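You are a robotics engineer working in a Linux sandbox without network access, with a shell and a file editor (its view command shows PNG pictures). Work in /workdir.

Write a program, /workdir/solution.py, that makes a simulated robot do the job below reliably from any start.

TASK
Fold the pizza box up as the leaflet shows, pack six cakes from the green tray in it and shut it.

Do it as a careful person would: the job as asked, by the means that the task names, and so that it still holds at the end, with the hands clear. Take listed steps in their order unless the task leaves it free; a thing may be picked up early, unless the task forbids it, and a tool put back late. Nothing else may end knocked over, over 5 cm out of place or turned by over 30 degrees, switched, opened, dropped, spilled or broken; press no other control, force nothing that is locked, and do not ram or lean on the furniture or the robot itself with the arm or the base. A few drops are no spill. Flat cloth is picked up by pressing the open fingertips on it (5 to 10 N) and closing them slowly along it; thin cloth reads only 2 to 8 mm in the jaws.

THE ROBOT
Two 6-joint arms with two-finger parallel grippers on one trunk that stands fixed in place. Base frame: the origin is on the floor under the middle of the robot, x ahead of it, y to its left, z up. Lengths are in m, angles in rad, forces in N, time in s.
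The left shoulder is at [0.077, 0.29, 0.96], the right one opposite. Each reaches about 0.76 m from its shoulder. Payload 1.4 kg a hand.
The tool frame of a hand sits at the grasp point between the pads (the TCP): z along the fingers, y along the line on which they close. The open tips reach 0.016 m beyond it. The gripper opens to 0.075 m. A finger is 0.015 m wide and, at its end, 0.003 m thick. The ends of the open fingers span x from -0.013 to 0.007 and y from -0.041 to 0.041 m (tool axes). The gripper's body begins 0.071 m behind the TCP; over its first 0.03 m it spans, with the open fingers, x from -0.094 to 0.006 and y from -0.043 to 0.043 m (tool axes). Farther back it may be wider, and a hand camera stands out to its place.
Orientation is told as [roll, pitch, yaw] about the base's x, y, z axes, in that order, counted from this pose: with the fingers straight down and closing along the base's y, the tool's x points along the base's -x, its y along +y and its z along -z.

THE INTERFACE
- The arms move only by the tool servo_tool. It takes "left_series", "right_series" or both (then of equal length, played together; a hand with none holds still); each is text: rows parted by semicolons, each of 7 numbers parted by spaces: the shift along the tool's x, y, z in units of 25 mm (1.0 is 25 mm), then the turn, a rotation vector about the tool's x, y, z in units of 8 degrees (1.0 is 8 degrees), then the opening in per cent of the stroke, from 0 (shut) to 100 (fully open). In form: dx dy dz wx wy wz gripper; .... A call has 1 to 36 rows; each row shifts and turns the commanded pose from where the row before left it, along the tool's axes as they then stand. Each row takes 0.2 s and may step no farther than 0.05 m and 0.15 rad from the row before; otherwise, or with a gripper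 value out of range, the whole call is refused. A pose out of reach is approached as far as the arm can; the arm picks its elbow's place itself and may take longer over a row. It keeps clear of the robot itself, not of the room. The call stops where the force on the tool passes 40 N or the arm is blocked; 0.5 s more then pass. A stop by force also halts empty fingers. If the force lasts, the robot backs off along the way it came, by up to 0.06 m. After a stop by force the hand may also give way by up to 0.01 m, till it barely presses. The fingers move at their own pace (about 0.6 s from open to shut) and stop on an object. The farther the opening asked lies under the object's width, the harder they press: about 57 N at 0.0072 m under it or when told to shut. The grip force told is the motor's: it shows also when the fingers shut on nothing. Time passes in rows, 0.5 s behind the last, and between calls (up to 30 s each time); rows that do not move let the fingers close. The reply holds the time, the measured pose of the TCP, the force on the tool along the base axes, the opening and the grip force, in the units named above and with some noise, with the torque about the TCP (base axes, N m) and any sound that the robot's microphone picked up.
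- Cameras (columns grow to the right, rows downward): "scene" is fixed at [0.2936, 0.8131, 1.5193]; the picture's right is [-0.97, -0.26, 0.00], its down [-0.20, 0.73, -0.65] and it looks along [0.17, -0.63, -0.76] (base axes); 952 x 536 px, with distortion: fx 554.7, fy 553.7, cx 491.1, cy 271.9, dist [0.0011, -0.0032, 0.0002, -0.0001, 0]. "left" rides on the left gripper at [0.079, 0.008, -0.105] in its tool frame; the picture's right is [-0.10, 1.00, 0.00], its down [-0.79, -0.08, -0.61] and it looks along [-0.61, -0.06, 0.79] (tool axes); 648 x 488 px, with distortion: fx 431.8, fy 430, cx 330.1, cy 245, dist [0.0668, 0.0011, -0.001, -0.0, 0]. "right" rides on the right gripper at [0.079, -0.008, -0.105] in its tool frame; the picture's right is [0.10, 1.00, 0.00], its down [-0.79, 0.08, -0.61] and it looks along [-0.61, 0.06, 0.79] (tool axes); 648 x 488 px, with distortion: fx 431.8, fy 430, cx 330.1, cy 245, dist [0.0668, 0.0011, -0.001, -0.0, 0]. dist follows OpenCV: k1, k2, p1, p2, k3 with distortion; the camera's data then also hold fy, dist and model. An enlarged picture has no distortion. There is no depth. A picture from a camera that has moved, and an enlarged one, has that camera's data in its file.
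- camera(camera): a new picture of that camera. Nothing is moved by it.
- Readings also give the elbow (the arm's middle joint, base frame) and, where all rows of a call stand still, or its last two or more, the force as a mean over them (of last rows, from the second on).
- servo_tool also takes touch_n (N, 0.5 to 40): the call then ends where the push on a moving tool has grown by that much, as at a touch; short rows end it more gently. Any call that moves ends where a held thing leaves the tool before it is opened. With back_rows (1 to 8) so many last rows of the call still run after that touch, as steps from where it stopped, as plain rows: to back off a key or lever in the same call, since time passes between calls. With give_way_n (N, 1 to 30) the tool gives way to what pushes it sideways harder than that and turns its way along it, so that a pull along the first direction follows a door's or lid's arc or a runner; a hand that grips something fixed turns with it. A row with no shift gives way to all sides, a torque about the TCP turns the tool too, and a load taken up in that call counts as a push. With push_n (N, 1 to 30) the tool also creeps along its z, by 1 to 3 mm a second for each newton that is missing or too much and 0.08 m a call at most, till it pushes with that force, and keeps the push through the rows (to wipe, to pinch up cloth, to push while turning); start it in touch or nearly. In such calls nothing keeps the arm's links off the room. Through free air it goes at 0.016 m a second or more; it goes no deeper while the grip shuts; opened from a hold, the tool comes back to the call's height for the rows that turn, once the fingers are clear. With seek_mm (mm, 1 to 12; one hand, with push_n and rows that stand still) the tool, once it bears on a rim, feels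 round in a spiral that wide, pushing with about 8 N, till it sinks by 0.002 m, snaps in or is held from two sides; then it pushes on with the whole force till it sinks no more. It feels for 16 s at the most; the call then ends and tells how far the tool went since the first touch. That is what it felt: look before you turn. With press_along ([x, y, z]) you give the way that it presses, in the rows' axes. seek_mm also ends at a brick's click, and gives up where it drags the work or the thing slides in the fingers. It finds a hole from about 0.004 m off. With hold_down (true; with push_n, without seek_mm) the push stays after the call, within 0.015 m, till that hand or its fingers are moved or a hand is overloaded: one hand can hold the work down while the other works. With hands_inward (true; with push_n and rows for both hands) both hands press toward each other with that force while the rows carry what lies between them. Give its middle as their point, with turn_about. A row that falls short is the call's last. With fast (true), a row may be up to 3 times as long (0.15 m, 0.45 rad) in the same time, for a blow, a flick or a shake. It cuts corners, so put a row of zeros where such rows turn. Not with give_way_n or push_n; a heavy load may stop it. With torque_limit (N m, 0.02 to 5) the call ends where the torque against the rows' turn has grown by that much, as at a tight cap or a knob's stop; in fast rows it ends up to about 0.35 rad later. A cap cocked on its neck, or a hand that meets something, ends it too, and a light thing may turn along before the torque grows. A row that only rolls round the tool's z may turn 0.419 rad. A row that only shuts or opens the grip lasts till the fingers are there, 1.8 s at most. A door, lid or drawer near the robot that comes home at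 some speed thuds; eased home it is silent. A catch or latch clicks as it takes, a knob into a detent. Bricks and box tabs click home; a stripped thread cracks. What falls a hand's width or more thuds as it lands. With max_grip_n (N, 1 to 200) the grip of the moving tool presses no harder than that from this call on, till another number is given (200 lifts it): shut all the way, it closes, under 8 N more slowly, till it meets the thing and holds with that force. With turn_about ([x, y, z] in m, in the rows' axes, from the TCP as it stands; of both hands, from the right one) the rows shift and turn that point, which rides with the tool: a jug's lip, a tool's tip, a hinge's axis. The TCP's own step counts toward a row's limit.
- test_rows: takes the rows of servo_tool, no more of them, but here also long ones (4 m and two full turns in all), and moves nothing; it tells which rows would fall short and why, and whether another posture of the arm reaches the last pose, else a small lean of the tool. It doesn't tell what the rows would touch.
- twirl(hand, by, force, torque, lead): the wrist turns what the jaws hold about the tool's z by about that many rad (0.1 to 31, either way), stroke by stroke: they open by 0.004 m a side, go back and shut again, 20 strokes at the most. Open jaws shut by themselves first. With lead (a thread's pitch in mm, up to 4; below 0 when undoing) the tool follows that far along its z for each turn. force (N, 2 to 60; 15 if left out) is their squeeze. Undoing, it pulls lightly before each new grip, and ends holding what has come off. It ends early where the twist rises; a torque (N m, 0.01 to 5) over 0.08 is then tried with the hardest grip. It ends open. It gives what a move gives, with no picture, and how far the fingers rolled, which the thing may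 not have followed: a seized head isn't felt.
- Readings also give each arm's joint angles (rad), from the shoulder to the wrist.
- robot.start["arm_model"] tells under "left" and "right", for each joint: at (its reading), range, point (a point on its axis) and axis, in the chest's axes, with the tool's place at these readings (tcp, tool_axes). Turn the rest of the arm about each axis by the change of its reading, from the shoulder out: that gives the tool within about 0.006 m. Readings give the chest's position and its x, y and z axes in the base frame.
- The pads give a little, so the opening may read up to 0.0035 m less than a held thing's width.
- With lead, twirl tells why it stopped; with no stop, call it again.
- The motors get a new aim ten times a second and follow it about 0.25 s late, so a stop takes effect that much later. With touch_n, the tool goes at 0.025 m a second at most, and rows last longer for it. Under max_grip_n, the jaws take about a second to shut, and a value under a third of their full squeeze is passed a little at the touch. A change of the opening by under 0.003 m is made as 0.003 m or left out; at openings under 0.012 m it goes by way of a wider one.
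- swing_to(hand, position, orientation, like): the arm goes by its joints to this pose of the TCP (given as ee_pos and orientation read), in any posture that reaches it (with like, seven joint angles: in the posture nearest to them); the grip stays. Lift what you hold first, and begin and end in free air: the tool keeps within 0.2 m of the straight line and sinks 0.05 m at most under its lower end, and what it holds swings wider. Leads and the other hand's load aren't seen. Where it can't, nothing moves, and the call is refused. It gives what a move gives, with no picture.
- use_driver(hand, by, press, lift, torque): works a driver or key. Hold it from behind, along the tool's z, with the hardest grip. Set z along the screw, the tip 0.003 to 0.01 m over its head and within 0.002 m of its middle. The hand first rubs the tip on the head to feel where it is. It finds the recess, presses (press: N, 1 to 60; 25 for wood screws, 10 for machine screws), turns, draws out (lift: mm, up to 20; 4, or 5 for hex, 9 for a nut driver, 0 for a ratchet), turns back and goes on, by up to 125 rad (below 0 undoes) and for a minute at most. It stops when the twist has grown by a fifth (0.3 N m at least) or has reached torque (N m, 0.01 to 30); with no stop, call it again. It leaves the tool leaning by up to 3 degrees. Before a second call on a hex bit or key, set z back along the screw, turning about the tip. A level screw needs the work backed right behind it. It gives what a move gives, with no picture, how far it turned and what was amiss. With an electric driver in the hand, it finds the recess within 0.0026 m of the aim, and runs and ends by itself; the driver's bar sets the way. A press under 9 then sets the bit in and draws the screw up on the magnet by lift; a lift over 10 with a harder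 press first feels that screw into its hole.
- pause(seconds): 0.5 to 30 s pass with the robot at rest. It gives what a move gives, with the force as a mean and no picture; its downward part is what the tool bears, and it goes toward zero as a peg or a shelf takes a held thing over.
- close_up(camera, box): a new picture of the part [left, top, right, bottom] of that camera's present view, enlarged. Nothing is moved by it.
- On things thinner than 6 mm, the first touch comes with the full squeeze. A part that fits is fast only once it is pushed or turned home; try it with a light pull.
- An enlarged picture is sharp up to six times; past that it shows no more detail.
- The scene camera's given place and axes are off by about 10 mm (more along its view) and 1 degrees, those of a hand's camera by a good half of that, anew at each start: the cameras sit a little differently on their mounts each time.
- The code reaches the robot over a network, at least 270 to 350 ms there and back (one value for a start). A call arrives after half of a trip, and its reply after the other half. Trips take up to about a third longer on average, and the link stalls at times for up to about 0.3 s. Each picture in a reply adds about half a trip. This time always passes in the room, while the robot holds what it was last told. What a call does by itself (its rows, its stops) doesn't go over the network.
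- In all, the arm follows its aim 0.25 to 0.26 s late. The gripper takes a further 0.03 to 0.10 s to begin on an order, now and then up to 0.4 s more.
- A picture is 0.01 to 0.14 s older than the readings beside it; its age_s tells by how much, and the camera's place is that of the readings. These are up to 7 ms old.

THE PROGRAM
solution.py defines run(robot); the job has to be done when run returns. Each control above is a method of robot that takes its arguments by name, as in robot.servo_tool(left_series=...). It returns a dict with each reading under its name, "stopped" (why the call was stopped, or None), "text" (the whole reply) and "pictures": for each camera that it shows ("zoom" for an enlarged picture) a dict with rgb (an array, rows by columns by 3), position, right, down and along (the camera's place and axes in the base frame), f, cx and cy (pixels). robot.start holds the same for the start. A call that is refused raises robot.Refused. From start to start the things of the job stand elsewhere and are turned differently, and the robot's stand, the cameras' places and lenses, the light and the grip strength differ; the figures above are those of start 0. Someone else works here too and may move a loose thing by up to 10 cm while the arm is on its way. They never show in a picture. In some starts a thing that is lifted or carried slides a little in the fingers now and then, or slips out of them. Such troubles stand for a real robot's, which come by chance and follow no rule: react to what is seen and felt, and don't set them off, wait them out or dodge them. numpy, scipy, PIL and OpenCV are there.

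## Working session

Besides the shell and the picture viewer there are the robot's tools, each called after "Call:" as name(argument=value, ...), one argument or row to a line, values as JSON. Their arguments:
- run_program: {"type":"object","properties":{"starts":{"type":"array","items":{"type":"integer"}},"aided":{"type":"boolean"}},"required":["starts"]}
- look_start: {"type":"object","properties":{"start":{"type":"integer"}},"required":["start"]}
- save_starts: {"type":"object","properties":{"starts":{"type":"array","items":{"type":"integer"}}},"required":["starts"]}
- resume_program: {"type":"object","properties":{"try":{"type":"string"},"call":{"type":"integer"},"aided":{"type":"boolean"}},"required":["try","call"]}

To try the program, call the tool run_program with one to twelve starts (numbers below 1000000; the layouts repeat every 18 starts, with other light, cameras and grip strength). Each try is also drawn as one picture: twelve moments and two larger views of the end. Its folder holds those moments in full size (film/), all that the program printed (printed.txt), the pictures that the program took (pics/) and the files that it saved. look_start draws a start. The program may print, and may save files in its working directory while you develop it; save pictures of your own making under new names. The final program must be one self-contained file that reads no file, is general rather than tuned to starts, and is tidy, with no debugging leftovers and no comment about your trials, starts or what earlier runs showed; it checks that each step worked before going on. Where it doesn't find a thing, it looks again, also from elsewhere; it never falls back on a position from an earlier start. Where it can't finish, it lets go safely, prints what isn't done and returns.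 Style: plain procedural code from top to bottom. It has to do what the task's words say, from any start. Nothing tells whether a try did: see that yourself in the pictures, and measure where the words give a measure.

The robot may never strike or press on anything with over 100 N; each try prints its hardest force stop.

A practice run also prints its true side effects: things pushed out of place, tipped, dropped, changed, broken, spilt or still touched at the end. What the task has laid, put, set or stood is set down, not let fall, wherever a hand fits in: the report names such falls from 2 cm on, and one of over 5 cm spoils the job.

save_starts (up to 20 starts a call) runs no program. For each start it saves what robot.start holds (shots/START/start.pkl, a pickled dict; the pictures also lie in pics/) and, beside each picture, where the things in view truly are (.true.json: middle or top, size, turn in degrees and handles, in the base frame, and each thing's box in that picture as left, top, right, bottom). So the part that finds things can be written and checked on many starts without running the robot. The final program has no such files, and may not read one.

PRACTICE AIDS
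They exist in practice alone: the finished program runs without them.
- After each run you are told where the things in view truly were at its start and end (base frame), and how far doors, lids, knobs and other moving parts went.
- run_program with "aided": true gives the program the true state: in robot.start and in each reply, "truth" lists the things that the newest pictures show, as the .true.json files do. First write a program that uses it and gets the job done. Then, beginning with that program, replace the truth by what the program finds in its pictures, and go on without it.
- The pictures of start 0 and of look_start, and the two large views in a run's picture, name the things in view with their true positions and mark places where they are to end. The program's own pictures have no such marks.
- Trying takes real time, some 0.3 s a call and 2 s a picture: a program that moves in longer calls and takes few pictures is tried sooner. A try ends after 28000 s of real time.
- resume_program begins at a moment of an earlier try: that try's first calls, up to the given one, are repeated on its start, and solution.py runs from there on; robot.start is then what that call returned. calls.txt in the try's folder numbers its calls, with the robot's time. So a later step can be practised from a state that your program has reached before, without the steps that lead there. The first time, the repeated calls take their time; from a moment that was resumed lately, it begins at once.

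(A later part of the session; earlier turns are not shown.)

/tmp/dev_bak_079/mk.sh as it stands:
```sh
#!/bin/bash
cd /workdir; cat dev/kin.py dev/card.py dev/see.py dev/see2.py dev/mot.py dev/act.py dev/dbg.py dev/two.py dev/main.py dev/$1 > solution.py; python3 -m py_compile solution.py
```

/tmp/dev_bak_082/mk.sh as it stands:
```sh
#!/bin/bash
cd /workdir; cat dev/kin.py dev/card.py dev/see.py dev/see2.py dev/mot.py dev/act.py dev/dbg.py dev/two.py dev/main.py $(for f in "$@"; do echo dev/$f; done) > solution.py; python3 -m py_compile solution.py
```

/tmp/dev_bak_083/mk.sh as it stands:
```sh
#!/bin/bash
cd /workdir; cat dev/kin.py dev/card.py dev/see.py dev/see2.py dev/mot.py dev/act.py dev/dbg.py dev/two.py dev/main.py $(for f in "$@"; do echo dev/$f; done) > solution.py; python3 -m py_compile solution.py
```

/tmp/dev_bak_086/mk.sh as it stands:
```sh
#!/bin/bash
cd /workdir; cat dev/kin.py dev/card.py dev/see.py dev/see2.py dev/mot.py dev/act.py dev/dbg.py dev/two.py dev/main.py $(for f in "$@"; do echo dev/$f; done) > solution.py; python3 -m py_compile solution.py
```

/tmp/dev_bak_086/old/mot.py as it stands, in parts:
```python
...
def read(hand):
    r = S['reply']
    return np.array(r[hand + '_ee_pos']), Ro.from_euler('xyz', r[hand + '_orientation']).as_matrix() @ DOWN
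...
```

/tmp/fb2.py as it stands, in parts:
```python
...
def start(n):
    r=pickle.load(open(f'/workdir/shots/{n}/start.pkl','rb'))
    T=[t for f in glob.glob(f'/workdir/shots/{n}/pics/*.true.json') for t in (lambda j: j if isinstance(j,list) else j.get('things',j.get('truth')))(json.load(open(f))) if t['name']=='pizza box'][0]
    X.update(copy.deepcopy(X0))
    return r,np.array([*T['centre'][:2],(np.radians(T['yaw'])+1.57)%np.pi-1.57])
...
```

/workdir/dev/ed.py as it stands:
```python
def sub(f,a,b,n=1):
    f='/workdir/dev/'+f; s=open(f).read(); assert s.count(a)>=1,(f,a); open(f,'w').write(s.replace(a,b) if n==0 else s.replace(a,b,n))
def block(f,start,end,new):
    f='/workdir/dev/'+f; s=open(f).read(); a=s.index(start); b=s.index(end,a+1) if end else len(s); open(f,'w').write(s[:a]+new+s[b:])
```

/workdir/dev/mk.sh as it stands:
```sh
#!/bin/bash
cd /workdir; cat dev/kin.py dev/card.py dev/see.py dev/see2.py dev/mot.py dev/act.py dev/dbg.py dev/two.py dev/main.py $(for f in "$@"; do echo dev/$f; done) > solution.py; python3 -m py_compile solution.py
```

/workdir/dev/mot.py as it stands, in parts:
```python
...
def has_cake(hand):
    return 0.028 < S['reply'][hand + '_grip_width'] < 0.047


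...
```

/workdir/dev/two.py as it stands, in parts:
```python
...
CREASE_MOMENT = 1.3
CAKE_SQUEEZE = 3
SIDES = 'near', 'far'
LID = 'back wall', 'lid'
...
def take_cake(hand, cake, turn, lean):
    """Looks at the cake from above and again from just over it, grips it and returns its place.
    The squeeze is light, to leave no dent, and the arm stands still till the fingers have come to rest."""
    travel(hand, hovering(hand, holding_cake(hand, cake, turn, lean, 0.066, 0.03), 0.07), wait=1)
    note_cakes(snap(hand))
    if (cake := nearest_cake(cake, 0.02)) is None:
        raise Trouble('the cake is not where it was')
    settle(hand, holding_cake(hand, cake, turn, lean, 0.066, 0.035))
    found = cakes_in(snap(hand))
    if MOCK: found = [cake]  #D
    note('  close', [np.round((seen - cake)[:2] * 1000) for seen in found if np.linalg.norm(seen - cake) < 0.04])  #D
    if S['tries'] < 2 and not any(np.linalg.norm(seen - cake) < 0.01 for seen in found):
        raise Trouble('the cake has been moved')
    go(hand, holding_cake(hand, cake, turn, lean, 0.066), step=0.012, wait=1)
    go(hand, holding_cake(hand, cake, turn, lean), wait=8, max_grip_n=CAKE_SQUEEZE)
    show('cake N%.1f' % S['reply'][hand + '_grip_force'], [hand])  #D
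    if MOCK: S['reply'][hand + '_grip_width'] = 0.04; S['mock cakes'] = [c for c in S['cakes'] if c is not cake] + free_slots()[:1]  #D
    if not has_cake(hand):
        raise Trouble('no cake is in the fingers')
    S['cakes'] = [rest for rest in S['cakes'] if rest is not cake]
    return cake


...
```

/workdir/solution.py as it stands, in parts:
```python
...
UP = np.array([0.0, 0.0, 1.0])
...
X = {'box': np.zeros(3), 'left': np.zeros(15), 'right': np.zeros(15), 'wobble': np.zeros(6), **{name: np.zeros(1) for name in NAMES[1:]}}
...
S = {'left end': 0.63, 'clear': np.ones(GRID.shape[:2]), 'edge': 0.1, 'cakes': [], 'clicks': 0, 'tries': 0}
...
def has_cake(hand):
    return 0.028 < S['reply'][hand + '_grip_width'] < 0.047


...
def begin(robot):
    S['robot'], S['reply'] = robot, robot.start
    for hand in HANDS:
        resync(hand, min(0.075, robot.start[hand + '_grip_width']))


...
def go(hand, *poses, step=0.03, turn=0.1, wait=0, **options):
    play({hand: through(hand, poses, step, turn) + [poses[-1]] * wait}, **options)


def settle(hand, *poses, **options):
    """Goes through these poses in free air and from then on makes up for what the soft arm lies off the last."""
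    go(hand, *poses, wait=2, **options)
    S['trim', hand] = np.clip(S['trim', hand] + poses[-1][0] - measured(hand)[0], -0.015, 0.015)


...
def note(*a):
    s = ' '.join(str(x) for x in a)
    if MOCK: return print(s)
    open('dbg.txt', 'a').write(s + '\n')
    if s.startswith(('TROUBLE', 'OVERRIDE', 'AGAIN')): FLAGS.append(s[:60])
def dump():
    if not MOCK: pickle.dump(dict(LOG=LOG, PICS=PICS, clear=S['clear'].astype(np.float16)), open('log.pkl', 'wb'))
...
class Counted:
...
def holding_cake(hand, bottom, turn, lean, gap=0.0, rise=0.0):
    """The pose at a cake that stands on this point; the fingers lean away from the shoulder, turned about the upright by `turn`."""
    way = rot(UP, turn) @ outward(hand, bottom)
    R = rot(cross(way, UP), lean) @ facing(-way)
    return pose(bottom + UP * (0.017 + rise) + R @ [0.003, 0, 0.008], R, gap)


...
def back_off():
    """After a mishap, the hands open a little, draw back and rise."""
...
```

```bash
cd /workdir && cp solution.py /tmp/sol_089.py; cat > dev/t_cake.py <<'E'


def run(robot):
    robot = Counted(robot)
    begin(robot)
    X['box'] = np.array([0.45, 0.6, 0]); hand = 'right'
    cakes = sorted((np.array(t['centre']) - UP * 0.014 for t in robot.start['truth'] if t['name'] == 'cake'), key=lambda c: np.linalg.norm(c[:2] - [0.38, -0.28]))
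    k = int(abs(robot.start['right_ee_pos'][1]) * 1e4)
    def rd(): return ' %s%.1f/%.1f' % ('L' * bool(S['reply']['stopped']), S['reply']['right_grip_width'] * 1000, S['reply']['right_grip_force'])
    for i, cake in enumerate(cakes[:4]):
        cake = cake - [0.008, 0, 0]
        try:
            settle(hand, holding_cake(hand, cake, 0, 12, 0.07, 0.08), holding_cake(hand, cake, 0, 12, 0.07, 0.04))
            for j in range(5):
                if S['reply']['time'] > 55 * (i + 1): break
                k += 1; a, b = [(3, 3), (3, 1), (2, 1), (3, 2)][k % 4]
                go(hand, holding_cake(hand, cake, 0, 12, 0.066 + 0.009 * (j == 0), 0.002), step=0.02, wait=1)
                go(hand, holding_cake(hand, cake, 0, 12, 0, 0.002), wait=8, max_grip_n=a)
                s = 'V%d%d' % (a, b) + rd()
                if not has_cake(hand): break
                light = S['reply']['right_grip_width'] > 0.0398
                go(hand, S['aim', hand], wait=3, max_grip_n=b); s += rd()
                for m in range(3 if light else 1):
                    if has_cake(hand):
                        go(hand, holding_cake(hand, cake, 0, 12, 0, 0.04), *([holding_cake(hand, cake + [0, y, 0], 0, 12, 0, 0.045) for y in (0.09, 0)] * light), carrying=True); s += rd()
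                go(hand, holding_cake(hand, cake, 0, 12, 0, 0.0), step=0.012, carrying=True); s += rd()
                note(s); s = ''
                go(hand, holding_cake(hand, cake, 0, 12, 0.066, 0), wait=1)
            go(hand, holding_cake(hand, cake, 0, 12, 0.075, 0.002), holding_cake(hand, cake, 0, 12, 0.075, 0.08), max_grip_n=200)
        except Trouble as t:
            note(s + rd(), 'LOST'); back_off()
    dump()
E
sh dev/mk.sh t_cake.py; python3 -c "import solution"
```

```text
(no output)
```

Call:
run_program(
  starts=[109,116,119,120,122,123],
  aided=true,
)

```text
start 109: the program ran to its end; ended at 225 s after 112 calls; force stops 0; side effects: rice cake1 broken; picture: runs/090_start109/film.png
truly, at the start (base frame, m): pizza box middle [0.507, 0.235, 0.741], turned 19.0 degrees; cake middle [0.546, -0.131, 0.758], turned -91.0 degrees; pizza box inside top [0.506, 0.236, 0.743], turned 19.0 degrees; cake middle [0.623, -0.212, 0.758], turned -91.0 degrees; cake middle [0.467, -0.21, 0.758], turned -91.0 degrees; cake middle [0.624, -0.132, 0.758], turned -91.0 degrees; cake middle [0.468, -0.13, 0.758], turned -91.0 degrees; cake middle [0.545, -0.211, 0.758], turned -91.0 degrees; pizza box left front ear middle [0.423, 0.091, 0.741], turned to -0.0 degrees (shut 90.0, open 0.0); pizza box left side middle [0.387, 0.192, 0.741], turned to 0.0 degrees (shut 90.0, open 0.0); pizza box left back ear middle [0.351, 0.293, 0.741], turned to 0.0 degrees (shut 90.0, open 0.0); pizza box front wall middle [0.542, 0.133, 0.741], turned to -0.0 degrees (shut 90.0, open 0.0); pizza box wall top middle [0.552, 0.106, 0.741], turned to -0.0 degrees (shut 90.0, open 0.0); pizza box inner wall middle [0.561, 0.079, 0.741], turned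 to -0.0 degrees (shut 90.0, open 0.0); pizza box back wall middle [0.471, 0.336, 0.741], turned to -0.0 degrees (shut 90.0, open 0.0); pizza box left lid wing middle [0.326, 0.396, 0.741], turned to 0.0 degrees (shut 90.0, open 0.0)
truly, at the end (base frame, m): pizza box middle [0.507, 0.235, 0.741], turned 19.0 degrees; cake middle [0.475, -0.209, 0.758], turned -92.0 degrees; pizza box inside top [0.506, 0.236, 0.743], turned 19.0 degrees; cake middle [0.475, -0.127, 0.758], turned -86.0 degrees; cake middle [0.554, -0.208, 0.758], turned -92.0 degrees; cake middle [0.552, -0.131, 0.758], turned -91.0 degrees; cake middle [0.624, -0.132, 0.758], turned -91.0 degrees; cake middle [0.623, -0.212, 0.758], turned -91.0 degrees; green tray middle [0.545, -0.171, 0.747], turned -91.0 degrees; pizza box inner wall middle [0.561, 0.079, 0.741], turned to -0.0 degrees (shut 90.0, open 0.0); pizza box wall top middle [0.552, 0.106, 0.741], turned to -0.0 degrees (shut 90.0, open 0.0); pizza box left front ear middle [0.423, 0.091, 0.741], turned to -0.0 degrees (shut 90.0, open 0.0); pizza box front wall middle [0.542, 0.133, 0.741], turned to -0.0 degrees (shut 90.0, open 0.0); pizza box left side middle [0.387, 0.192, 0.741], turned to 0.0 degrees (shut 90.0, open 0.0); pizza box right front ear middle [0.662, 0.176, 0.741], turned to -0.0 degrees (shut 90.0, open 0.0); pizza box left back ear middle [0.351, 0.293, 0.741], turned to 0.0 degrees (shut 90.0, open 0.0)
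truly, parts that move: pizza box left front ear turns from 90 (shut) to 0 (open) degrees: -0 at the start, -0 to -0 on the way, -0 at the end; pizza box left side turns from 90 (shut) to 0 (open) degrees: 0 at the start, 0 to 0 on the way, 0 at the end; pizza box left back ear turns from 90 (shut) to 0 (open) degrees: 0 at the start, 0 to 0 on the way, 0 at the end; pizza box front wall turns from 90 (shut) to 0 (open) degrees: -0 at the start, -0 to -0 on the way, -0 at the end; pizza box wall top turns from 90 (shut) to 0 (open) degrees: -0 at the start, -0 to -0 on the way, -0 at the end; pizza box inner wall turns from 90 (shut) to 0 (open) degrees: -0 at the start, -0 to -0 on the way, -0 at the end; pizza box back wall turns from 90 (shut) to 0 (open) degrees: -0 at the start, -0 to -0 on the way, -0 at the end; pizza box left lid wing turns from 90 (shut) to 0 (open) degrees: 0 at the start, 0 to 0 on the way, 0 at the end

start 116: the program ran to its end; ended at 228 s after 136 calls; force stops 0; side effects: none; picture: runs/090_start116/film.png
truly, at the start (base frame, m): pizza box middle [0.434, 0.252, 0.741], turned 27.0 degrees; cake middle [0.398, -0.003, 0.758], turned 121.0 degrees; pizza box inside top [0.433, 0.254, 0.743], turned 27.0 degrees; cake middle [0.264, -0.083, 0.758], turned 121.0 degrees; cake middle [0.372, -0.112, 0.758], turned 121.0 degrees; cake middle [0.439, -0.071, 0.758], turned 121.0 degrees; cake middle [0.331, -0.043, 0.758], turned 121.0 degrees; cake middle [0.305, -0.152, 0.758], turned 121.0 degrees; pizza box left front ear middle [0.369, 0.099, 0.741], turned to -0.0 degrees (shut 90.0, open 0.0); pizza box left side middle [0.32, 0.195, 0.741], turned to 0.0 degrees (shut 90.0, open 0.0); pizza box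 front wall middle [0.482, 0.156, 0.741], turned to -0.0 degrees (shut 90.0, open 0.0); pizza box wall top middle [0.495, 0.13, 0.741], turned to -0.0 degrees (shut 90.0, open 0.0); pizza box left back ear middle [0.273, 0.291, 0.741], turned to 0.0 degrees (shut 90.0, open 0.0); pizza box inner wall middle [0.508, 0.105, 0.741], turned to -0.0 degrees (shut 90.0, open 0.0); green tray middle [0.352, -0.077, 0.747], turned 121.0 degrees; pizza box back wall middle [0.386, 0.348, 0.741], turned to -0.0 degrees (shut 90.0, open 0.0)
truly, at the end (base frame, m): pizza box middle [0.434, 0.252, 0.741], turned 27.0 degrees; cake middle [0.324, -0.131, 0.758], turned 124.0 degrees; pizza box inside top [0.433, 0.254, 0.743], turned 27.0 degrees; cake middle [0.366, -0.105, 0.758], turned 121.0 degrees; cake middle [0.435, -0.062, 0.758], turned 120.0 degrees; cake middle [0.257, -0.074, 0.758], turned 123.0 degrees; cake middle [0.33, -0.042, 0.758], turned 121.0 degrees; cake middle [0.397, -0.002, 0.758], turned 121.0 degrees; green tray middle [0.35, -0.077, 0.747], turned 121.0 degrees; pizza box left front ear middle [0.369, 0.099, 0.741], turned to -0.0 degrees (shut 90.0, open 0.0); pizza box left side middle [0.32, 0.195, 0.741], turned to 0.0 degrees (shut 90.0, open 0.0); pizza box front wall middle [0.482, 0.156, 0.741], turned to -0.0 degrees (shut 90.0, open 0.0); pizza box wall top middle [0.495, 0.13, 0.741], turned to -0.0 degrees (shut 90.0, open 0.0); pizza box left back ear middle [0.273, 0.291, 0.741], turned to 0.0 degrees (shut 90.0, open 0.0); pizza box inner wall middle [0.508, 0.105, 0.741], turned to -0.0 degrees (shut 90.0, open 0.0); pizza box back wall middle [0.386, 0.348, 0.741], turned to -0.0 degrees (shut 90.0, open 0.0)
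truly, parts that move: pizza box left front ear turns from 90 (shut) to 0 (open) degrees: -0 at the start, -0 to -0 on the way, -0 at the end; pizza box left side turns from 90 (shut) to 0 (open) degrees: 0 at the start, 0 to 0 on the way, 0 at the end; pizza box front wall turns from 90 (shut) to 0 (open) degrees: -0 at the start, -0 to -0 on the way, -0 at the end; pizza box wall top turns from 90 (shut) to 0 (open) degrees: -0 at the start, -0 to -0 on the way, -0 at the end; pizza box left back ear turns from 90 (shut) to 0 (open) degrees: 0 at the start, 0 to 0 on the way, 0 at the end; pizza box inner wall turns from 90 (shut) to 0 (open) degrees: -0 at the start, -0 to -0 on the way, -0 at the end; pizza box back wall turns from 90 (shut) to 0 (open) degrees: -0 at the start, -0 to -0 on the way, -0 at the end; pizza box right front ear turns from 90 (shut) to 0 (open) degrees: -0 at the start, -0 to -0 on the way, -0 at the end

start 119: the program ran to its end; ended at 203 s after 97 calls; force stops 0; side effects: rice cake0 broken; picture: runs/090_start119/film.png
truly, at the start (base frame, m): pizza box middle [0.358, 0.257, 0.741], turned -18.0 degrees; cake middle [0.365, -0.071, 0.758], turned -70.0 degrees; pizza box inside top [0.359, 0.259, 0.743], turned -18.0 degrees; cake middle [0.318, -0.173, 0.758], turned -70.0 degrees; cake middle [0.291, -0.098, 0.758], turned -70.0 degrees; cake middle [0.438, -0.045, 0.758], turned -70.0 degrees; cake middle [0.465, -0.12, 0.758], turned -70.0 degrees; cake middle [0.392, -0.146, 0.758], turned -70.0 degrees; pizza box front wall middle [0.324, 0.156, 0.741], turned to -0.0 degrees (shut 90.0, open 0.0); pizza box wall top middle [0.315, 0.128, 0.741], turned to -0.0 degrees (shut 90.0, open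 0.0); pizza box inner wall middle [0.306, 0.101, 0.741], turned to -0.0 degrees (shut 90.0, open 0.0); pizza box right front ear middle [0.445, 0.115, 0.741], turned to -0.0 degrees (shut 90.0, open 0.0); green tray middle [0.378, -0.109, 0.747], turned -70.0 degrees; pizza box right side middle [0.479, 0.217, 0.741], turned to 0.0 degrees (shut 90.0, open 0.0); pizza box left front ear middle [0.204, 0.196, 0.741], turned to -0.0 degrees (shut 90.0, open 0.0); pizza box left side middle [0.238, 0.298, 0.741], turned to 0.0 degrees (shut 90.0, open 0.0)
truly, at the end (base frame, m): pizza box middle [0.358, 0.257, 0.741], turned -18.0 degrees; cake middle [0.33, -0.154, 0.757], turned -81.0 degrees; pizza box inside top [0.359, 0.259, 0.743], turned -18.0 degrees; cake middle [0.394, -0.143, 0.758], turned -72.0 degrees; cake middle [0.469, -0.114, 0.758], turned -78.0 degrees; cake middle [0.437, -0.043, 0.758], turned -71.0 degrees; cake middle [0.278, -0.073, 0.756], turned -87.0 degrees; cake middle [0.363, -0.068, 0.758], turned -71.0 degrees; green tray middle [0.376, -0.106, 0.747], turned -71.0 degrees; pizza box front wall middle [0.324, 0.156, 0.741], turned to -0.0 degrees (shut 90.0, open 0.0); pizza box wall top middle [0.315, 0.128, 0.741], turned to -0.0 degrees (shut 90.0, open 0.0); pizza box inner wall middle [0.306, 0.101, 0.741], turned to -0.0 degrees (shut 90.0, open 0.0); pizza box right front ear middle [0.445, 0.115, 0.741], turned to -0.0 degrees (shut 90.0, open 0.0); pizza box right side middle [0.479, 0.217, 0.741], turned to 0.0 degrees (shut 90.0, open 0.0); pizza box left front ear middle [0.204, 0.196, 0.741], turned to -0.0 degrees (shut 90.0, open 0.0); pizza box left side middle [0.238, 0.298, 0.741], turned to 0.0 degrees (shut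 90.0, open 0.0)
truly, parts that move: pizza box front wall turns from 90 (shut) to 0 (open) degrees: -0 at the start, -0 to -0 on the way, -0 at the end; pizza box wall top turns from 90 (shut) to 0 (open) degrees: -0 at the start, -0 to -0 on the way, -0 at the end; pizza box inner wall turns from 90 (shut) to 0 (open) degrees: -0 at the start, -0 to -0 on the way, -0 at the end; pizza box right front ear turns from 90 (shut) to 0 (open) degrees: -0 at the start, -0 to -0 on the way, -0 at the end; pizza box right side turns from 90 (shut) to 0 (open) degrees: 0 at the start, 0 to 0 on the way, 0 at the end; pizza box left front ear turns from 90 (shut) to 0 (open) degrees: -0 at the start, -0 to -0 on the way, -0 at the end; pizza box left side turns from 90 (shut) to 0 (open) degrees: 0 at the start, 0 to 0 on the way, 0 at the end

start 120: the program ran to its end; ended at 230 s after 113 calls; force stops 0; side effects: rice cake2 broken; picture: runs/090_start120/film.png
truly, at the start (base frame, m): pizza box middle [0.39, 0.241, 0.741], turned -6.0 degrees; cake middle [0.362, -0.163, 0.758], turned 41.0 degrees; pizza box inside top [0.391, 0.242, 0.743], turned -6.0 degrees; cake middle [0.423, -0.11, 0.758], turned 41.0 degrees; cake middle [0.525, -0.228, 0.758], turned 41.0 degrees; cake middle [0.464, -0.281, 0.758], turned 41.0 degrees; cake middle [0.474, -0.169, 0.758], turned 41.0 degrees; cake middle [0.413, -0.222, 0.758], turned 41.0 degrees; pizza box wall top middle [0.375, 0.105, 0.741], turned to -0.0 degrees (shut 90.0, open 0.0); pizza box inner wall middle [0.372, 0.077, 0.741], turned to -0.0 degrees (shut 90.0, open 0.0); pizza box front wall middle [0.378, 0.134, 0.741], turned to -0.0 degrees (shut 90.0, open 0.0); pizza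 box left front ear middle [0.252, 0.148, 0.741], turned to -0.0 degrees (shut 90.0, open 0.0); pizza box left side middle [0.264, 0.255, 0.741], turned to 0.0 degrees (shut 90.0, open 0.0); pizza box right front ear middle [0.504, 0.12, 0.741], turned to -0.0 degrees (shut 90.0, open 0.0); pizza box right side middle [0.517, 0.227, 0.741], turned to 0.0 degrees (shut 90.0, open 0.0); pizza box back wall middle [0.402, 0.347, 0.741], turned to -0.0 degrees (shut 90.0, open 0.0)
truly, at the end (base frame, m): pizza box middle [0.39, 0.241, 0.741], turned -6.0 degrees; cake middle [0.426, -0.218, 0.758], turned 47.0 degrees; pizza box inside top [0.391, 0.242, 0.743], turned -6.0 degrees; cake middle [0.468, -0.28, 0.758], turned 40.0 degrees; cake middle [0.389, -0.141, 0.758], turned 34.0 degrees; cake middle [0.48, -0.162, 0.758], turned 41.0 degrees; cake middle [0.525, -0.228, 0.758], turned 41.0 degrees; cake middle [0.423, -0.11, 0.758], turned 41.0 degrees; green tray middle [0.444, -0.195, 0.747], turned 41.0 degrees; pizza box wall top middle [0.375, 0.105, 0.741], turned to -0.0 degrees (shut 90.0, open 0.0); pizza box inner wall middle [0.372, 0.077, 0.741], turned to -0.0 degrees (shut 90.0, open 0.0); pizza box front wall middle [0.378, 0.134, 0.741], turned to -0.0 degrees (shut 90.0, open 0.0); pizza box left front ear middle [0.252, 0.148, 0.741], turned to -0.0 degrees (shut 90.0, open 0.0); pizza box left side middle [0.264, 0.255, 0.741], turned to 0.0 degrees (shut 90.0, open 0.0); pizza box right front ear middle [0.504, 0.12, 0.741], turned to -0.0 degrees (shut 90.0, open 0.0); pizza box right side middle [0.517, 0.227, 0.741], turned to 0.0 degrees (shut 90.0, open 0.0)
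truly, parts that move: pizza box wall top turns from 90 (shut) to 0 (open) degrees: -0 at the start, -0 to -0 on the way, -0 at the end; pizza box inner wall turns from 90 (shut) to 0 (open) degrees: -0 at the start, -0 to -0 on the way, -0 at the end; pizza box front wall turns from 90 (shut) to 0 (open) degrees: -0 at the start, -0 to -0 on the way, -0 at the end; pizza box left front ear turns from 90 (shut) to 0 (open) degrees: -0 at the start, -0 to -0 on the way, -0 at the end; pizza box left side turns from 90 (shut) to 0 (open) degrees: 0 at the start, 0 to 0 on the way, 0 at the end; pizza box right front ear turns from 90 (shut) to 0 (open) degrees: -0 at the start, -0 to -0 on the way, -0 at the end; pizza box right side turns from 90 (shut) to 0 (open) degrees: 0 at the start, 0 to 0 on the way, 0 at the end; pizza box back wall turns from 90 (shut) to 0 (open) degrees: -0 at the start, -0 to -0 on the way, -0 at the end

start 122: the program ran to its end; ended at 230 s after 112 calls; force stops 0; side effects: none; picture: runs/090_start122/film.png
truly, at the start (base frame, m): pizza box middle [0.398, 0.276, 0.741], turned -9.0 degrees; cake middle [0.426, -0.203, 0.758], turned 89.0 degrees; pizza box inside top [0.398, 0.277, 0.743], turned -9.0 degrees; cake middle [0.504, -0.205, 0.758], turned 89.0 degrees; cake middle [0.428, -0.123, 0.758], turned 89.0 degrees; cake middle [0.35, -0.121, 0.758], turned 89.0 degrees; cake middle [0.348, -0.201, 0.758], turned 89.0 degrees; cake middle [0.506, -0.125, 0.758], turned 89.0 degrees; pizza box front wall middle [0.381, 0.17, 0.741], turned to -0.0 degrees (shut 90.0, open 0.0); pizza box wall top middle [0.376, 0.141, 0.741], turned to -0.0 degrees (shut 90.0, open 0.0); pizza box inner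 wall middle [0.371, 0.113, 0.741], turned to -0.0 degrees (shut 90.0, open 0.0); pizza box left front ear middle [0.255, 0.19, 0.741], turned to -0.0 degrees (shut 90.0, open 0.0); pizza box left side middle [0.273, 0.296, 0.741], turned to 0.0 degrees (shut 90.0, open 0.0); pizza box right front ear middle [0.506, 0.149, 0.741], turned to -0.0 degrees (shut 90.0, open 0.0); pizza box right side middle [0.524, 0.255, 0.741], turned to 0.0 degrees (shut 90.0, open 0.0); green tray middle [0.427, -0.163, 0.747], turned 89.0 degrees
truly, at the end (base frame, m): pizza box middle [0.398, 0.276, 0.741], turned -9.0 degrees; cake middle [0.359, -0.197, 0.758], turned 88.0 degrees; pizza box inside top [0.398, 0.277, 0.743], turned -9.0 degrees; cake middle [0.433, -0.2, 0.758], turned 92.0 degrees; cake middle [0.511, -0.202, 0.758], turned 88.0 degrees; cake middle [0.357, -0.118, 0.758], turned 88.0 degrees; cake middle [0.506, -0.125, 0.758], turned 89.0 degrees; cake middle [0.428, -0.123, 0.758], turned 89.0 degrees; green tray middle [0.427, -0.163, 0.747], turned 89.0 degrees; pizza box inner wall middle [0.371, 0.113, 0.741], turned to -0.0 degrees (shut 90.0, open 0.0); pizza box wall top middle [0.376, 0.141, 0.741], turned to -0.0 degrees (shut 90.0, open 0.0); pizza box front wall middle [0.381, 0.17, 0.741], turned to -0.0 degrees (shut 90.0, open 0.0); pizza box left front ear middle [0.255, 0.19, 0.741], turned to -0.0 degrees (shut 90.0, open 0.0); pizza box left side middle [0.273, 0.296, 0.741], turned to 0.0 degrees (shut 90.0, open 0.0); pizza box right front ear middle [0.506, 0.149, 0.741], turned to -0.0 degrees (shut 90.0, open 0.0); pizza box right side middle [0.524, 0.255, 0.741], turned to 0.0 degrees (shut 90.0, open 0.0)
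truly, parts that move: pizza box front wall turns from 90 (shut) to 0 (open) degrees: -0 at the start, -0 to -0 on the way, -0 at the end; pizza box wall top turns from 90 (shut) to 0 (open) degrees: -0 at the start, -0 to -0 on the way, -0 at the end; pizza box inner wall turns from 90 (shut) to 0 (open) degrees: -0 at the start, -0 to -0 on the way, -0 at the end; pizza box left front ear turns from 90 (shut) to 0 (open) degrees: -0 at the start, -0 to -0 on the way, -0 at the end; pizza box left side turns from 90 (shut) to 0 (open) degrees: 0 at the start, 0 to 0 on the way, 0 at the end; pizza box right front ear turns from 90 (shut) to 0 (open) degrees: -0 at the start, -0 to -0 on the way, -0 at the end; pizza box right side turns from 90 (shut) to 0 (open) degrees: 0 at the start, 0 to 0 on the way, 0 at the end

start 123: the program ran to its end; ended at 143 s after 73 calls; force stops 5, the hardest at 40 N; side effects: rice cake2 broken; picture: runs/090_start123/film.png
truly, at the start (base frame, m): pizza box middle [0.48, 0.308, 0.741], turned 8.0 degrees; cake middle [0.551, -0.14, 0.758], turned -9.0 degrees; pizza box inside top [0.48, 0.31, 0.743], turned 8.0 degrees; cake middle [0.563, -0.063, 0.758], turned -9.0 degrees; cake middle [0.472, -0.128, 0.758], turned -9.0 degrees; cake middle [0.576, 0.014, 0.758], turned -9.0 degrees; cake middle [0.497, 0.026, 0.758], turned -9.0 degrees; pizza box left side middle [0.354, 0.289, 0.741], turned to 0.0 degrees (shut 90.0, open 0.0); pizza box left front ear middle [0.37, 0.183, 0.741], turned to -0.0 degrees (shut 90.0, open 0.0); pizza box left back ear middle [0.339, 0.395, 0.741], turned to 0.0 degrees (shut 90.0, open 0.0); pizza box front wall middle [0.496, 0.202, 0.741], turned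 to -0.0 degrees (shut 90.0, open 0.0); pizza box wall top middle [0.5, 0.173, 0.741], turned to -0.0 degrees (shut 90.0, open 0.0); pizza box inner wall middle [0.504, 0.145, 0.741], turned to -0.0 degrees (shut 90.0, open 0.0); pizza box back wall middle [0.464, 0.414, 0.741], turned to -0.0 degrees (shut 90.0, open 0.0); pizza box left lid wing middle [0.334, 0.501, 0.741], turned to 0.0 degrees (shut 90.0, open 0.0); pizza box right side middle [0.606, 0.327, 0.741], turned to 0.0 degrees (shut 90.0, open 0.0)
truly, at the end (base frame, m): pizza box middle [0.48, 0.308, 0.741], turned 8.0 degrees; cake middle [0.453, -0.147, 0.758], turned -6.0 degrees; pizza box inside top [0.48, 0.31, 0.743], turned 8.0 degrees; cake middle [0.532, -0.145, 0.758], turned -8.0 degrees; cake middle [0.434, 0.001, 0.758], turned -16.0 degrees; cake middle [0.54, 0.008, 0.758], turned -6.0 degrees; cake middle [0.444, -0.063, 0.754], turned -2.0 degrees; cake middle [0.532, -0.07, 0.758], turned -5.0 degrees; green tray middle [0.49, -0.066, 0.747], turned -5.0 degrees; pizza box inner wall middle [0.504, 0.145, 0.741], turned to -0.0 degrees (shut 90.0, open 0.0); pizza box wall top middle [0.5, 0.173, 0.741], turned to -0.0 degrees (shut 90.0, open 0.0); pizza box left front ear middle [0.37, 0.183, 0.741], turned to -0.0 degrees (shut 90.0, open 0.0); pizza box front wall middle [0.496, 0.202, 0.741], turned to -0.0 degrees (shut 90.0, open 0.0); pizza box right front ear middle [0.622, 0.22, 0.741], turned to -0.0 degrees (shut 90.0, open 0.0); pizza box left side middle [0.354, 0.289, 0.741], turned to 0.0 degrees (shut 90.0, open 0.0); pizza box leaflet middle [0.78, 0.183, 0.873], turned -84.0 degrees
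truly, parts that move: pizza box left side turns from 90 (shut) to 0 (open) degrees: 0 at the start, 0 to 0 on the way, 0 at the end; pizza box left front ear turns from 90 (shut) to 0 (open) degrees: -0 at the start, -0 to -0 on the way, -0 at the end; pizza box left back ear turns from 90 (shut) to 0 (open) degrees: 0 at the start, 0 to 0 on the way, 0 at the end; pizza box front wall turns from 90 (shut) to 0 (open) degrees: -0 at the start, -0 to -0 on the way, -0 at the end; pizza box wall top turns from 90 (shut) to 0 (open) degrees: -0 at the start, -0 to -0 on the way, -0 at the end; pizza box inner wall turns from 90 (shut) to 0 (open) degrees: -0 at the start, -0 to -0 on the way, -0 at the end; pizza box back wall turns from 90 (shut) to 0 (open) degrees: -0 at the start, -0 to -0 on the way, -0 at the end; pizza box left lid wing turns from 90 (shut) to 0 (open) degrees: 0 at the start, 0 to 0 on the way, 0 at the end
```

```bash
cd /workdir && for d in runs/090_*; do grep -h "^V" $d/dbg.txt | sed "s/\$/ (${d: -3})/"; done | sort | awk '{ if (NF>6 || /LOST/ || 1) print }' | cut -c1-90
```

```text
V21 37.1/1.5 37.1/1.7 11.5/0.0 0.0/0.4 (119)
V21 37.6/4.2 37.6/4.1 37.6/4.6 37.6/4.3 (123)
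V21 37.8/3.9 37.8/4.1 37.8/4.3 37.8/4.6 (120)
V21 37.8/4.5 37.8/4.2 37.8/4.3 37.8/4.7 (122)
V21 37.8/4.6 37.8/4.4 37.8/4.4 37.8/4.6 (120)
V21 37.8/4.7 37.8/4.1 37.8/4.3 37.8/4.0 (122)
V21 38.0/4.6 38.0/3.9 38.0/4.3 38.0/4.4 (109)
V21 38.0/4.7 38.0/4.1 38.0/4.2 38.0/4.9 (119)
V21 38.2/5.2 38.2/4.8 38.2/4.4 38.2/5.0 (122)
V21 39.2/3.0 39.2/3.4 39.2/2.9 39.2/3.7 (122)
V21 39.2/3.6 39.2/3.8 39.2/3.8 39.2/3.2 (116)
V21 40.3/2.8 40.3/2.1 40.3/2.5 40.3/2.5 40.3/2.3 40.3/2.5 (109)
V21 40.5/1.9 40.5/1.9 40.5/1.6 40.5/2.0 40.5/1.3 40.5/2.4 (123)
V21 40.6/2.4 40.6/2.1 40.6/2.3 40.6/2.1 40.6/2.4 40.6/2.6 (120)
V21 40.7/2.3 40.7/2.1 L36.3/5.5 LOST (123)
V21 40.7/2.5 40.7/2.3 40.7/2.1 40.7/2.3 40.7/2.3 40.3/2.7 (116)
V21 40.7/2.6 40.7/2.1 40.7/2.1 40.7/2.3 40.7/1.9 40.7/2.5 (109)
V21 41.0/1.8 41.0/2.2 41.0/2.2 41.0/1.9 41.0/1.7 41.0/1.8 (116)
V21 41.4/2.1 41.4/1.5 41.4/1.5 41.4/2.0 41.4/1.7 41.4/1.4 (119)
V21 41.7/1.9 41.7/1.3 41.7/1.3 41.7/1.6 41.7/1.7 41.7/1.4 (120)
V21 42.8/1.3 42.8/1.6 42.6/1.6 42.8/1.3 42.6/1.8 42.6/1.4 (109)
V21 45.5/1.6 45.5/1.6 17.3/0.2 0.0/4.9 (119)
V31 28.9/16.7 29.3/5.0 29.3/5.8 29.3/5.6 (120)
V31 35.5/2.0 0.0/23.4 0.0/23.4 (120)
V31 35.5/5.0 35.5/5.5 35.5/5.3 35.5/5.7 (119)
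V31 37.4/2.6 37.4/2.5 L27.0/0.0 LOST (122)
V31 37.4/5.3 37.4/4.7 37.4/5.2 37.4/5.2 (120)
V31 37.4/5.4 35.3/5.4 35.6/5.0 35.6/5.5 (119)
V31 38.4/3.7 38.4/4.1 38.4/4.1 38.4/3.8 (109)
V31 38.5/3.3 38.5/3.8 38.5/3.0 38.5/3.4 (119)
V31 38.5/4.0 38.5/3.9 38.5/4.0 38.5/3.8 (116)
V31 38.6/2.5 38.6/2.6 38.6/2.8 38.6/2.8 (109)
V31 38.9/3.1 38.9/3.4 38.9/3.7 38.9/3.3 (122)
V31 38.9/3.2 38.9/3.6 38.9/2.9 38.9/3.4 (123)
V31 38.9/3.3 38.9/2.8 38.7/3.3 38.7/2.7 (123)
V31 38.9/3.5 38.9/3.9 38.9/2.8 38.9/3.3 (122)
V31 39.0/2.4 39.0/2.2 39.0/2.6 39.0/3.2 (120)
V31 39.1/3.4 39.1/3.6 39.1/2.7 38.9/3.0 (109)
V31 39.3/4.1 39.3/3.2 39.3/3.6 39.3/3.8 (109)
V31 40.0/2.5 40.0/2.4 40.0/2.7 40.0/2.4 40.0/2.5 40.0/2.4 (116)
V31 40.3/2.4 40.3/2.1 40.3/1.9 40.3/2.2 40.3/2.0 40.3/1.9 (116)
V31 41.4/2.4 37.4/5.0 37.4/5.4 37.4/5.8 37.4/5.3 37.4/5.0 (122)
V32 35.4/5.2 35.4/5.7 35.4/5.4 35.4/5.7 (109)
V32 37.8/3.6 37.8/3.6 37.8/3.5 37.8/3.6 (122)
V32 37.8/4.3 37.8/4.0 37.8/4.4 37.8/4.5 (120)
V32 38.2/4.3 38.2/3.8 38.2/3.8 38.2/3.5 (116)
V32 38.5/3.4 38.5/3.7 38.5/3.2 38.5/3.7 (119)
V32 38.6/2.4 38.6/2.3 38.6/2.2 38.6/2.9 (109)
V32 38.6/3.3 38.6/3.6 38.6/3.2 38.6/3.6 (120)
V32 38.6/3.5 38.6/3.7 38.6/3.9 38.6/4.3 (120)
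V32 38.6/4.2 38.6/3.8 38.6/3.1 38.6/3.7 (120)
V32 38.9/3.9 38.9/3.1 38.9/3.0 38.9/3.3 (109)
V32 39.2/3.0 39.2/2.4 39.2/3.1 39.2/2.3 (122)
V32 39.2/4.0 39.2/3.5 39.2/3.7 39.2/3.7 (116)
V32 39.4/2.2 39.4/2.0 39.4/1.8 39.4/2.4 (123)
V32 40.0/2.4 40.0/1.9 40.0/2.8 40.0/2.2 40.0/1.7 40.0/2.3 (123)
V32 40.0/2.5 40.0/2.5 40.0/2.2 40.0/2.6 40.0/2.3 40.0/2.0 (116)
V32 40.3/1.9 40.3/1.7 40.3/1.9 40.3/2.6 40.3/2.6 40.3/2.0 (119)
V32 40.3/2.1 40.3/2.3 40.3/2.2 40.3/2.8 40.3/2.0 40.3/1.7 (122)
V32 40.5/2.2 40.5/2.1 40.5/2.4 40.5/1.9 40.5/2.7 40.5/2.6 (119)
V32 40.7/1.8 40.7/2.3 40.7/1.7 40.7/1.9 40.7/2.2 40.7/2.0 (109)
V32 40.7/2.5 40.7/2.0 40.7/1.9 40.7/2.6 40.7/1.9 40.7/1.7 (122)
V33 32.7/14.4 31.1/7.0 30.8/6.7 31.1/7.1 (109)
V33 36.5/4.0 36.5/3.1 36.5/3.8 36.5/3.2 (123)
V33 36.7/4.1 36.7/3.9 36.7/3.8 36.7/3.9 (122)
V33 37.4/2.7 37.4/2.7 37.4/3.5 37.4/3.0 (120)
V33 37.5/2.6 37.5/2.2 L21.2/0.0 LOST (109)
V33 37.8/2.4 37.8/2.7 37.8/2.9 37.8/2.0 (122)
V33 38.5/3.1 38.5/2.7 38.5/3.4 38.5/3.2 (119)
V33 38.6/2.7 38.6/2.6 38.6/3.2 38.6/3.5 (120)
V33 38.9/2.5 38.9/2.6 38.9/3.2 38.9/2.5 (109)
V33 38.9/3.4 38.9/3.3 38.9/3.6 38.9/3.2 (123)
V33 38.9/3.9 38.9/3.8 38.9/3.7 38.9/3.7 (116)
V33 39.1/2.9 39.1/3.3 39.1/3.2 39.1/3.1 (109)
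V33 39.2/3.0 39.2/3.4 39.2/3.3 39.4/3.4 (119)
V33 39.2/3.4 39.2/3.1 39.2/3.2 39.2/3.1 (122)
V33 40.0/1.7 40.0/2.4 40.0/2.0 40.0/1.7 40.0/2.6 40.0/2.2 (122)
V33 40.1/2.3 40.1/2.9 40.1/2.1 40.1/2.7 40.1/2.2 40.1/1.6 (119)
V33 40.2/1.8 40.2/2.0 40.2/2.5 40.2/2.3 40.2/2.7 40.2/2.3 (120)
V33 40.2/2.7 40.2/2.2 40.2/1.8 40.2/2.0 40.2/2.4 40.2/2.2 (120)
V33 40.7/2.1 40.7/2.3 40.7/2.5 40.7/2.2 40.7/2.2 40.7/2.3 (116)
```

```bash
cd /workdir && cat > /tmp/e6.py <<'E'
exec(open('/workdir/dev/ed.py').read())
sub('two.py', "CAKE_SQUEEZE = 3\n", "")
sub('two.py', "    go(hand, holding_cake(hand, cake, turn, lean), wait=8, max_grip_n=CAKE_SQUEEZE)\n", "    go(hand, holding_cake(hand, cake, turn, lean), wait=3, max_grip_n=3)\n    go(hand, holding_cake(hand, cake, turn, lean), wait=3, max_grip_n=1)\n")
sub('two.py', "The squeeze is light, to leave no dent, and the arm stands still till the fingers have come to rest.", "The squeeze is light, to leave no dent; once the fingers hold, a lower limit keeps them from shutting any farther.")
sub('mot.py', "0.028 < S['reply'][hand + '_grip_width']", "0.03 < S['reply'][hand + '_grip_width']")
E
python3 /tmp/e6.py; sh dev/mk.sh; sed -n '/lid is not shut try 0/,$p' runs/089_start123/dbg.txt | grep -v "^locate\|^up\|^AGAIN" | cut -c1-170; echo; sed -n '/far side is not folded try 0/,/front ear is not/p' runs/089_start125/dbg.txt | grep -v "^locate\|^AGAIN" | cut -c1-170 | sed -n '8,60p'
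```

```text
=== the lid is not shut try 0 t=1893 call 637 real 2198 cpu 282
tuck (25, 42) d[-0.  3.] g50/50 N0.1 [ 5. 39.] [  4 113] F[6 0] t=1985 box 406,211,6/0 BW=87
tuck (25, 85) d[-18.   1.] g41/39 N0.1 [-2. 41.] [-25  95] F[-2  0] t=1990 box 406,202,6/0 L=78 NBE=91
tuck (24, 118) d[-10.  -1.] g29/29 N0.1 [-3. 41.] [-32  87] F[-3  1] t=1993 L=80
TROUBLE the lid flap is not in the fingers
  seen [404. 199.   6.] err [-1.3 -3.6 -1.3] FW 82/89 BW 71/53 L 35/58
=== the lid is not shut try 1 t=2013 call 676 real 2309 cpu 295
tuck (25, 24) d[  8. -23.] g51/52 N0.0 [ 5. 43.] [13 97] F[ 8 -1] t=2081 box 408,202,3/0 BW=87 LF=51 WT=89 L=86 NBE=90 IW=90
tuck (25, 85) d[-18.   5.] g39/39 N0.0 [-1. 45.] [-26  98] F[-3  0] t=2086 box 408,194,5/0 L=77 LF=54
tuck (24, 118) d[-7.  1.] g30/29 N0.0 [-2. 45.] [-28  88] F[-2  0] t=2089 L=80
TROUBLE the lid flap is not in the fingers
  seen [408. 205.   5.] err [-0.3 10.8 -0.4] FW 82/89 BW 69/53 L 40/57 LF 70/56
=== the lid is not shut try 2 t=2113 call 712 real 2401 cpu 301
tuck (25, 24) d[ 35. -27.] g52/52 N0.1 [ 5. 39.] [40 94] F[ 5 -1] t=2176 box 405,208,4/0 LF=68 BW=86 L=78
tuck (25, 85) d[-13.   2.] g39/39 N0.0 [-1. 45.] [-22  96] F[-3  0] t=2180 box 413,201,10/0 
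tuck (24, 118) d[-6. -2.] g29/29 N0.3 [-2. 45.] [-28  86] F[-2 -1] t=2184 L=80
tuck (11, 114) d[-7.  9.] g29/30 N0.2 [-2. 44.] [-24  65] F[-1  4] t=2187 LF=42 L=88
TROUBLE the lid flap has landed on the front wall
  seen [395. 175.   8.] err [-2.5  9.8  0.7] FW 82/90 BW 63/51 L 41/56 LF 70/55
=== the lid is not shut try 3 t=2208 call 750 real 2495 cpu 308
tuck (25, 24) d[ 3. -1.] g52/52 N0.0 [ 6. 38.] [  8 118] F[3 0] t=2271 box 393,178,8/0 BW=85 L=72
tuck (25, 85) d[-0. -3.] g40/39 N0.9 [ 5. 39.] [-8 91] F[0 0] t=2276 box 393,176,8/0 LF=85
tuck (24, 118) d[ 10. -12.] g28/29 N1.4 [ 5. 39.] [-12  77] F[2 0] t=2279 LF=106 L=77
tuck (11, 114) d[ 5. -5.] g31/30 N0.0 [ 4. 39.] [-10  50] F[4 6] t=2283 box 393,177,8/0 BW=87 L=85
tuck (12, 30) d[ 7. -7.] g53/52 N0.0 [ 4. 39.] [23 71] F[ 2 -1] t=2288 box 392,176,8/0 LF=92
home t=2292 LF=85 L=94 | [ -4 149  85] d[ 0  0 -5] r[0 0 0] F[0 0 0] g75 | [ -6 -77  45] d[-6 -2 -5] r[0 1 0] F[-1  0  3] g70
  seen [391. 186.   6.] err [-1.3  9.  -1.6] FW 82/89 BW 92/88 L 91/94

  seen [379. 218.   8.] err [1.  0.1 0.2] FS 7/8
=== the near side is not folded try 0 t=249 call 94 real 269 cpu 42
plan 0.38 right [-0.045, -1.0, -30.0] room15/65 m0.57 | hold [ 55 -10] lean30 m0.70 apart62 card15 F-18
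  look 0.82 [90, 141] err [0.2 1.2 0.3] [ 1.   0.9 -1.5] [ 1.7 -1.3 -0.5]
table [62  2] F[0 8] t=278 box 377,219,8/0 NS=12 FS=8 BW=0
edge [48 -1] F[8 3] t=280 
half [29 31] F[6 0] t=284 box 378,219,8/0 NS=56
reached 158 F15 [-33  14] F[ 6 13] t=319 NFE=-76 NS=160
off [16 40] F[-4 -1] t=322 NFE=-43 NS=96
  seen [377. 218.   8.] err [-0.7  0.2  0.5] NS 99/96 NFE -43/-43 NBE -44/-43
=== the far side is not folded try 0 t=339 call 115 real 358 cpu 51
plan 0.32 left [-0.015, 1.0, -6.0] room45/28 m0.29 | hold [-55 -60] lean40 m0.37 apart53 card8 F-12
  look 0.86 [86, 173] err [-0.2  0.2  0.5] [-1.4 -0.1  0. ] [ 0.3  0.1 -0.2]
table [58  0] F[-1  6] t=366 box 378,220,8/0 
edge [50  0] F[8 1] t=368 
half [26 35] F[6 1] t=372 box 376,222,10/0 FS=58
reached 156 F15 [-40  18] F[7 9] t=407 box 375,223,10/0 FS=158 FFE=-70 FBE=-70
off [15 43] F[-1  1] t=410 FS=94 FFE=-39 FBE=-39
  seen [375. 223.  10.] err [-0.9  0.9  0.3] FS 62/94 FFE -43/-39 FBE -38/-39
=== the far side is not folded try 1 t=434 call 136 real 447 cpu 60
plan 0.32 left [-0.015, 1.0, -6.0] room50/28 m0.27 | hold [-55 -60] lean40 m0.37 apart55 card6 F-12
  look 0.73 [134, 227] err [-0.2  0.6  0.3] [-1.2  0.1 -0. ] [0.5 0.3 0. ]
table [39  0] F[-2  7] t=460 box 376,224,10/0 
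half [-33  31] F[4 0] t=464 box 376,225,10/0 FS=141
reached 158 F15 [-50  20] F[ 5 14] t=500 FS=161 FFE=-78 FBE=-78
off [15 42] F[-2  0] t=503 FS=96 FFE=-45 FBE=-45
  seen [377. 225.  11.] err [-0.3  0.5  0.5] FS 62/96 FFE -47/-45 FBE -40/-45
=== the far side is not folded try 2 t=527 call 156 real 521 cpu 68
plan 0.32 left [-0.015, 1.0, -6.0] room49/30 m0.28 | hold [-55 -60] lean40 m0.37 apart55 card5 F-11
  look 0.72 [134, 224] err [0.2 0.4 0.5] [-0.8 -0.5 -0.4] [ 0.5  0.6 -0. ]
table [40 -1] F[-1  6] t=553 box 378,227,11/0 
half [-32  32] F[5 0] t=557 FS=140
reached 158 F15 [-51  20] F[ 6 14] t=592 box 378,228,11/0 FS=161 FFE=-79 FBE=-79
off [15 42] F[-4  1] t=595 FS=96 FFE=-45 FBE=-45
  seen [377. 228.  11.] err [-0.6  1.7 -0.1] FS 63/96 FFE -48/-45 FBE -40/-45
=== the far side is not folded try 3 t=619 call 176 real 602 cpu 77
plan 0.31 left [0.015, 1.0, -6.0] room59/44 m0.36 | hold [-55 -60] lean28 m0.38 apart43 card10 F-13
  look 0.73 [122, 242] err [-0.1  1.5  0. ] [-1.1 -0.1 -0. ] [0.4 0.4 0.1]
table [39 -1] F[-3  7] t=646 box 378,229,11/0 
half [-33  31] F[4 0] t=650 FS=142
reached 174 F15 [-86   7] F[3 9] t=655 FS=96
off [-3 36] F[-5  0] t=658 box 379,229,11/0 FS=83
  seen [385. 230.  11.] err [-0.5  0.4 -0. ] FS 81/83 FFE -42/-43 FBE -46/-44
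=== bring [405. 230. -12.] 0.083 -> 0.003 try 0 t=677 call 194 real 659 cpu 85
plan 0.84 left [0.0] room53/90 m0.80 | hold [ -40 -110] lean15 m0.49 apart171 card13 F-16
  look 0.74 [61, 275] err [-0.5  0.5  0. ] [-0.6 -1.3  0.1] [0.2 0.9 0.2]
dragged to [405. 230. -12.] t=706 box 397,235,-4/0 FFE=-43 | [ 86 245   3] d[0 4 0] r[1 0 0] F[-4  0  5] g0 | [-68 -85   3] d[-3  0  0] r[0 0 0] F[ 0 -4  6] g0
  seen [398. 235.  -4.] err [ 1.1  1.1 -0.2] FBE -46/-20
=== the near front ear is not folded try 0 t=723 call 211 real 705 cpu 91
```

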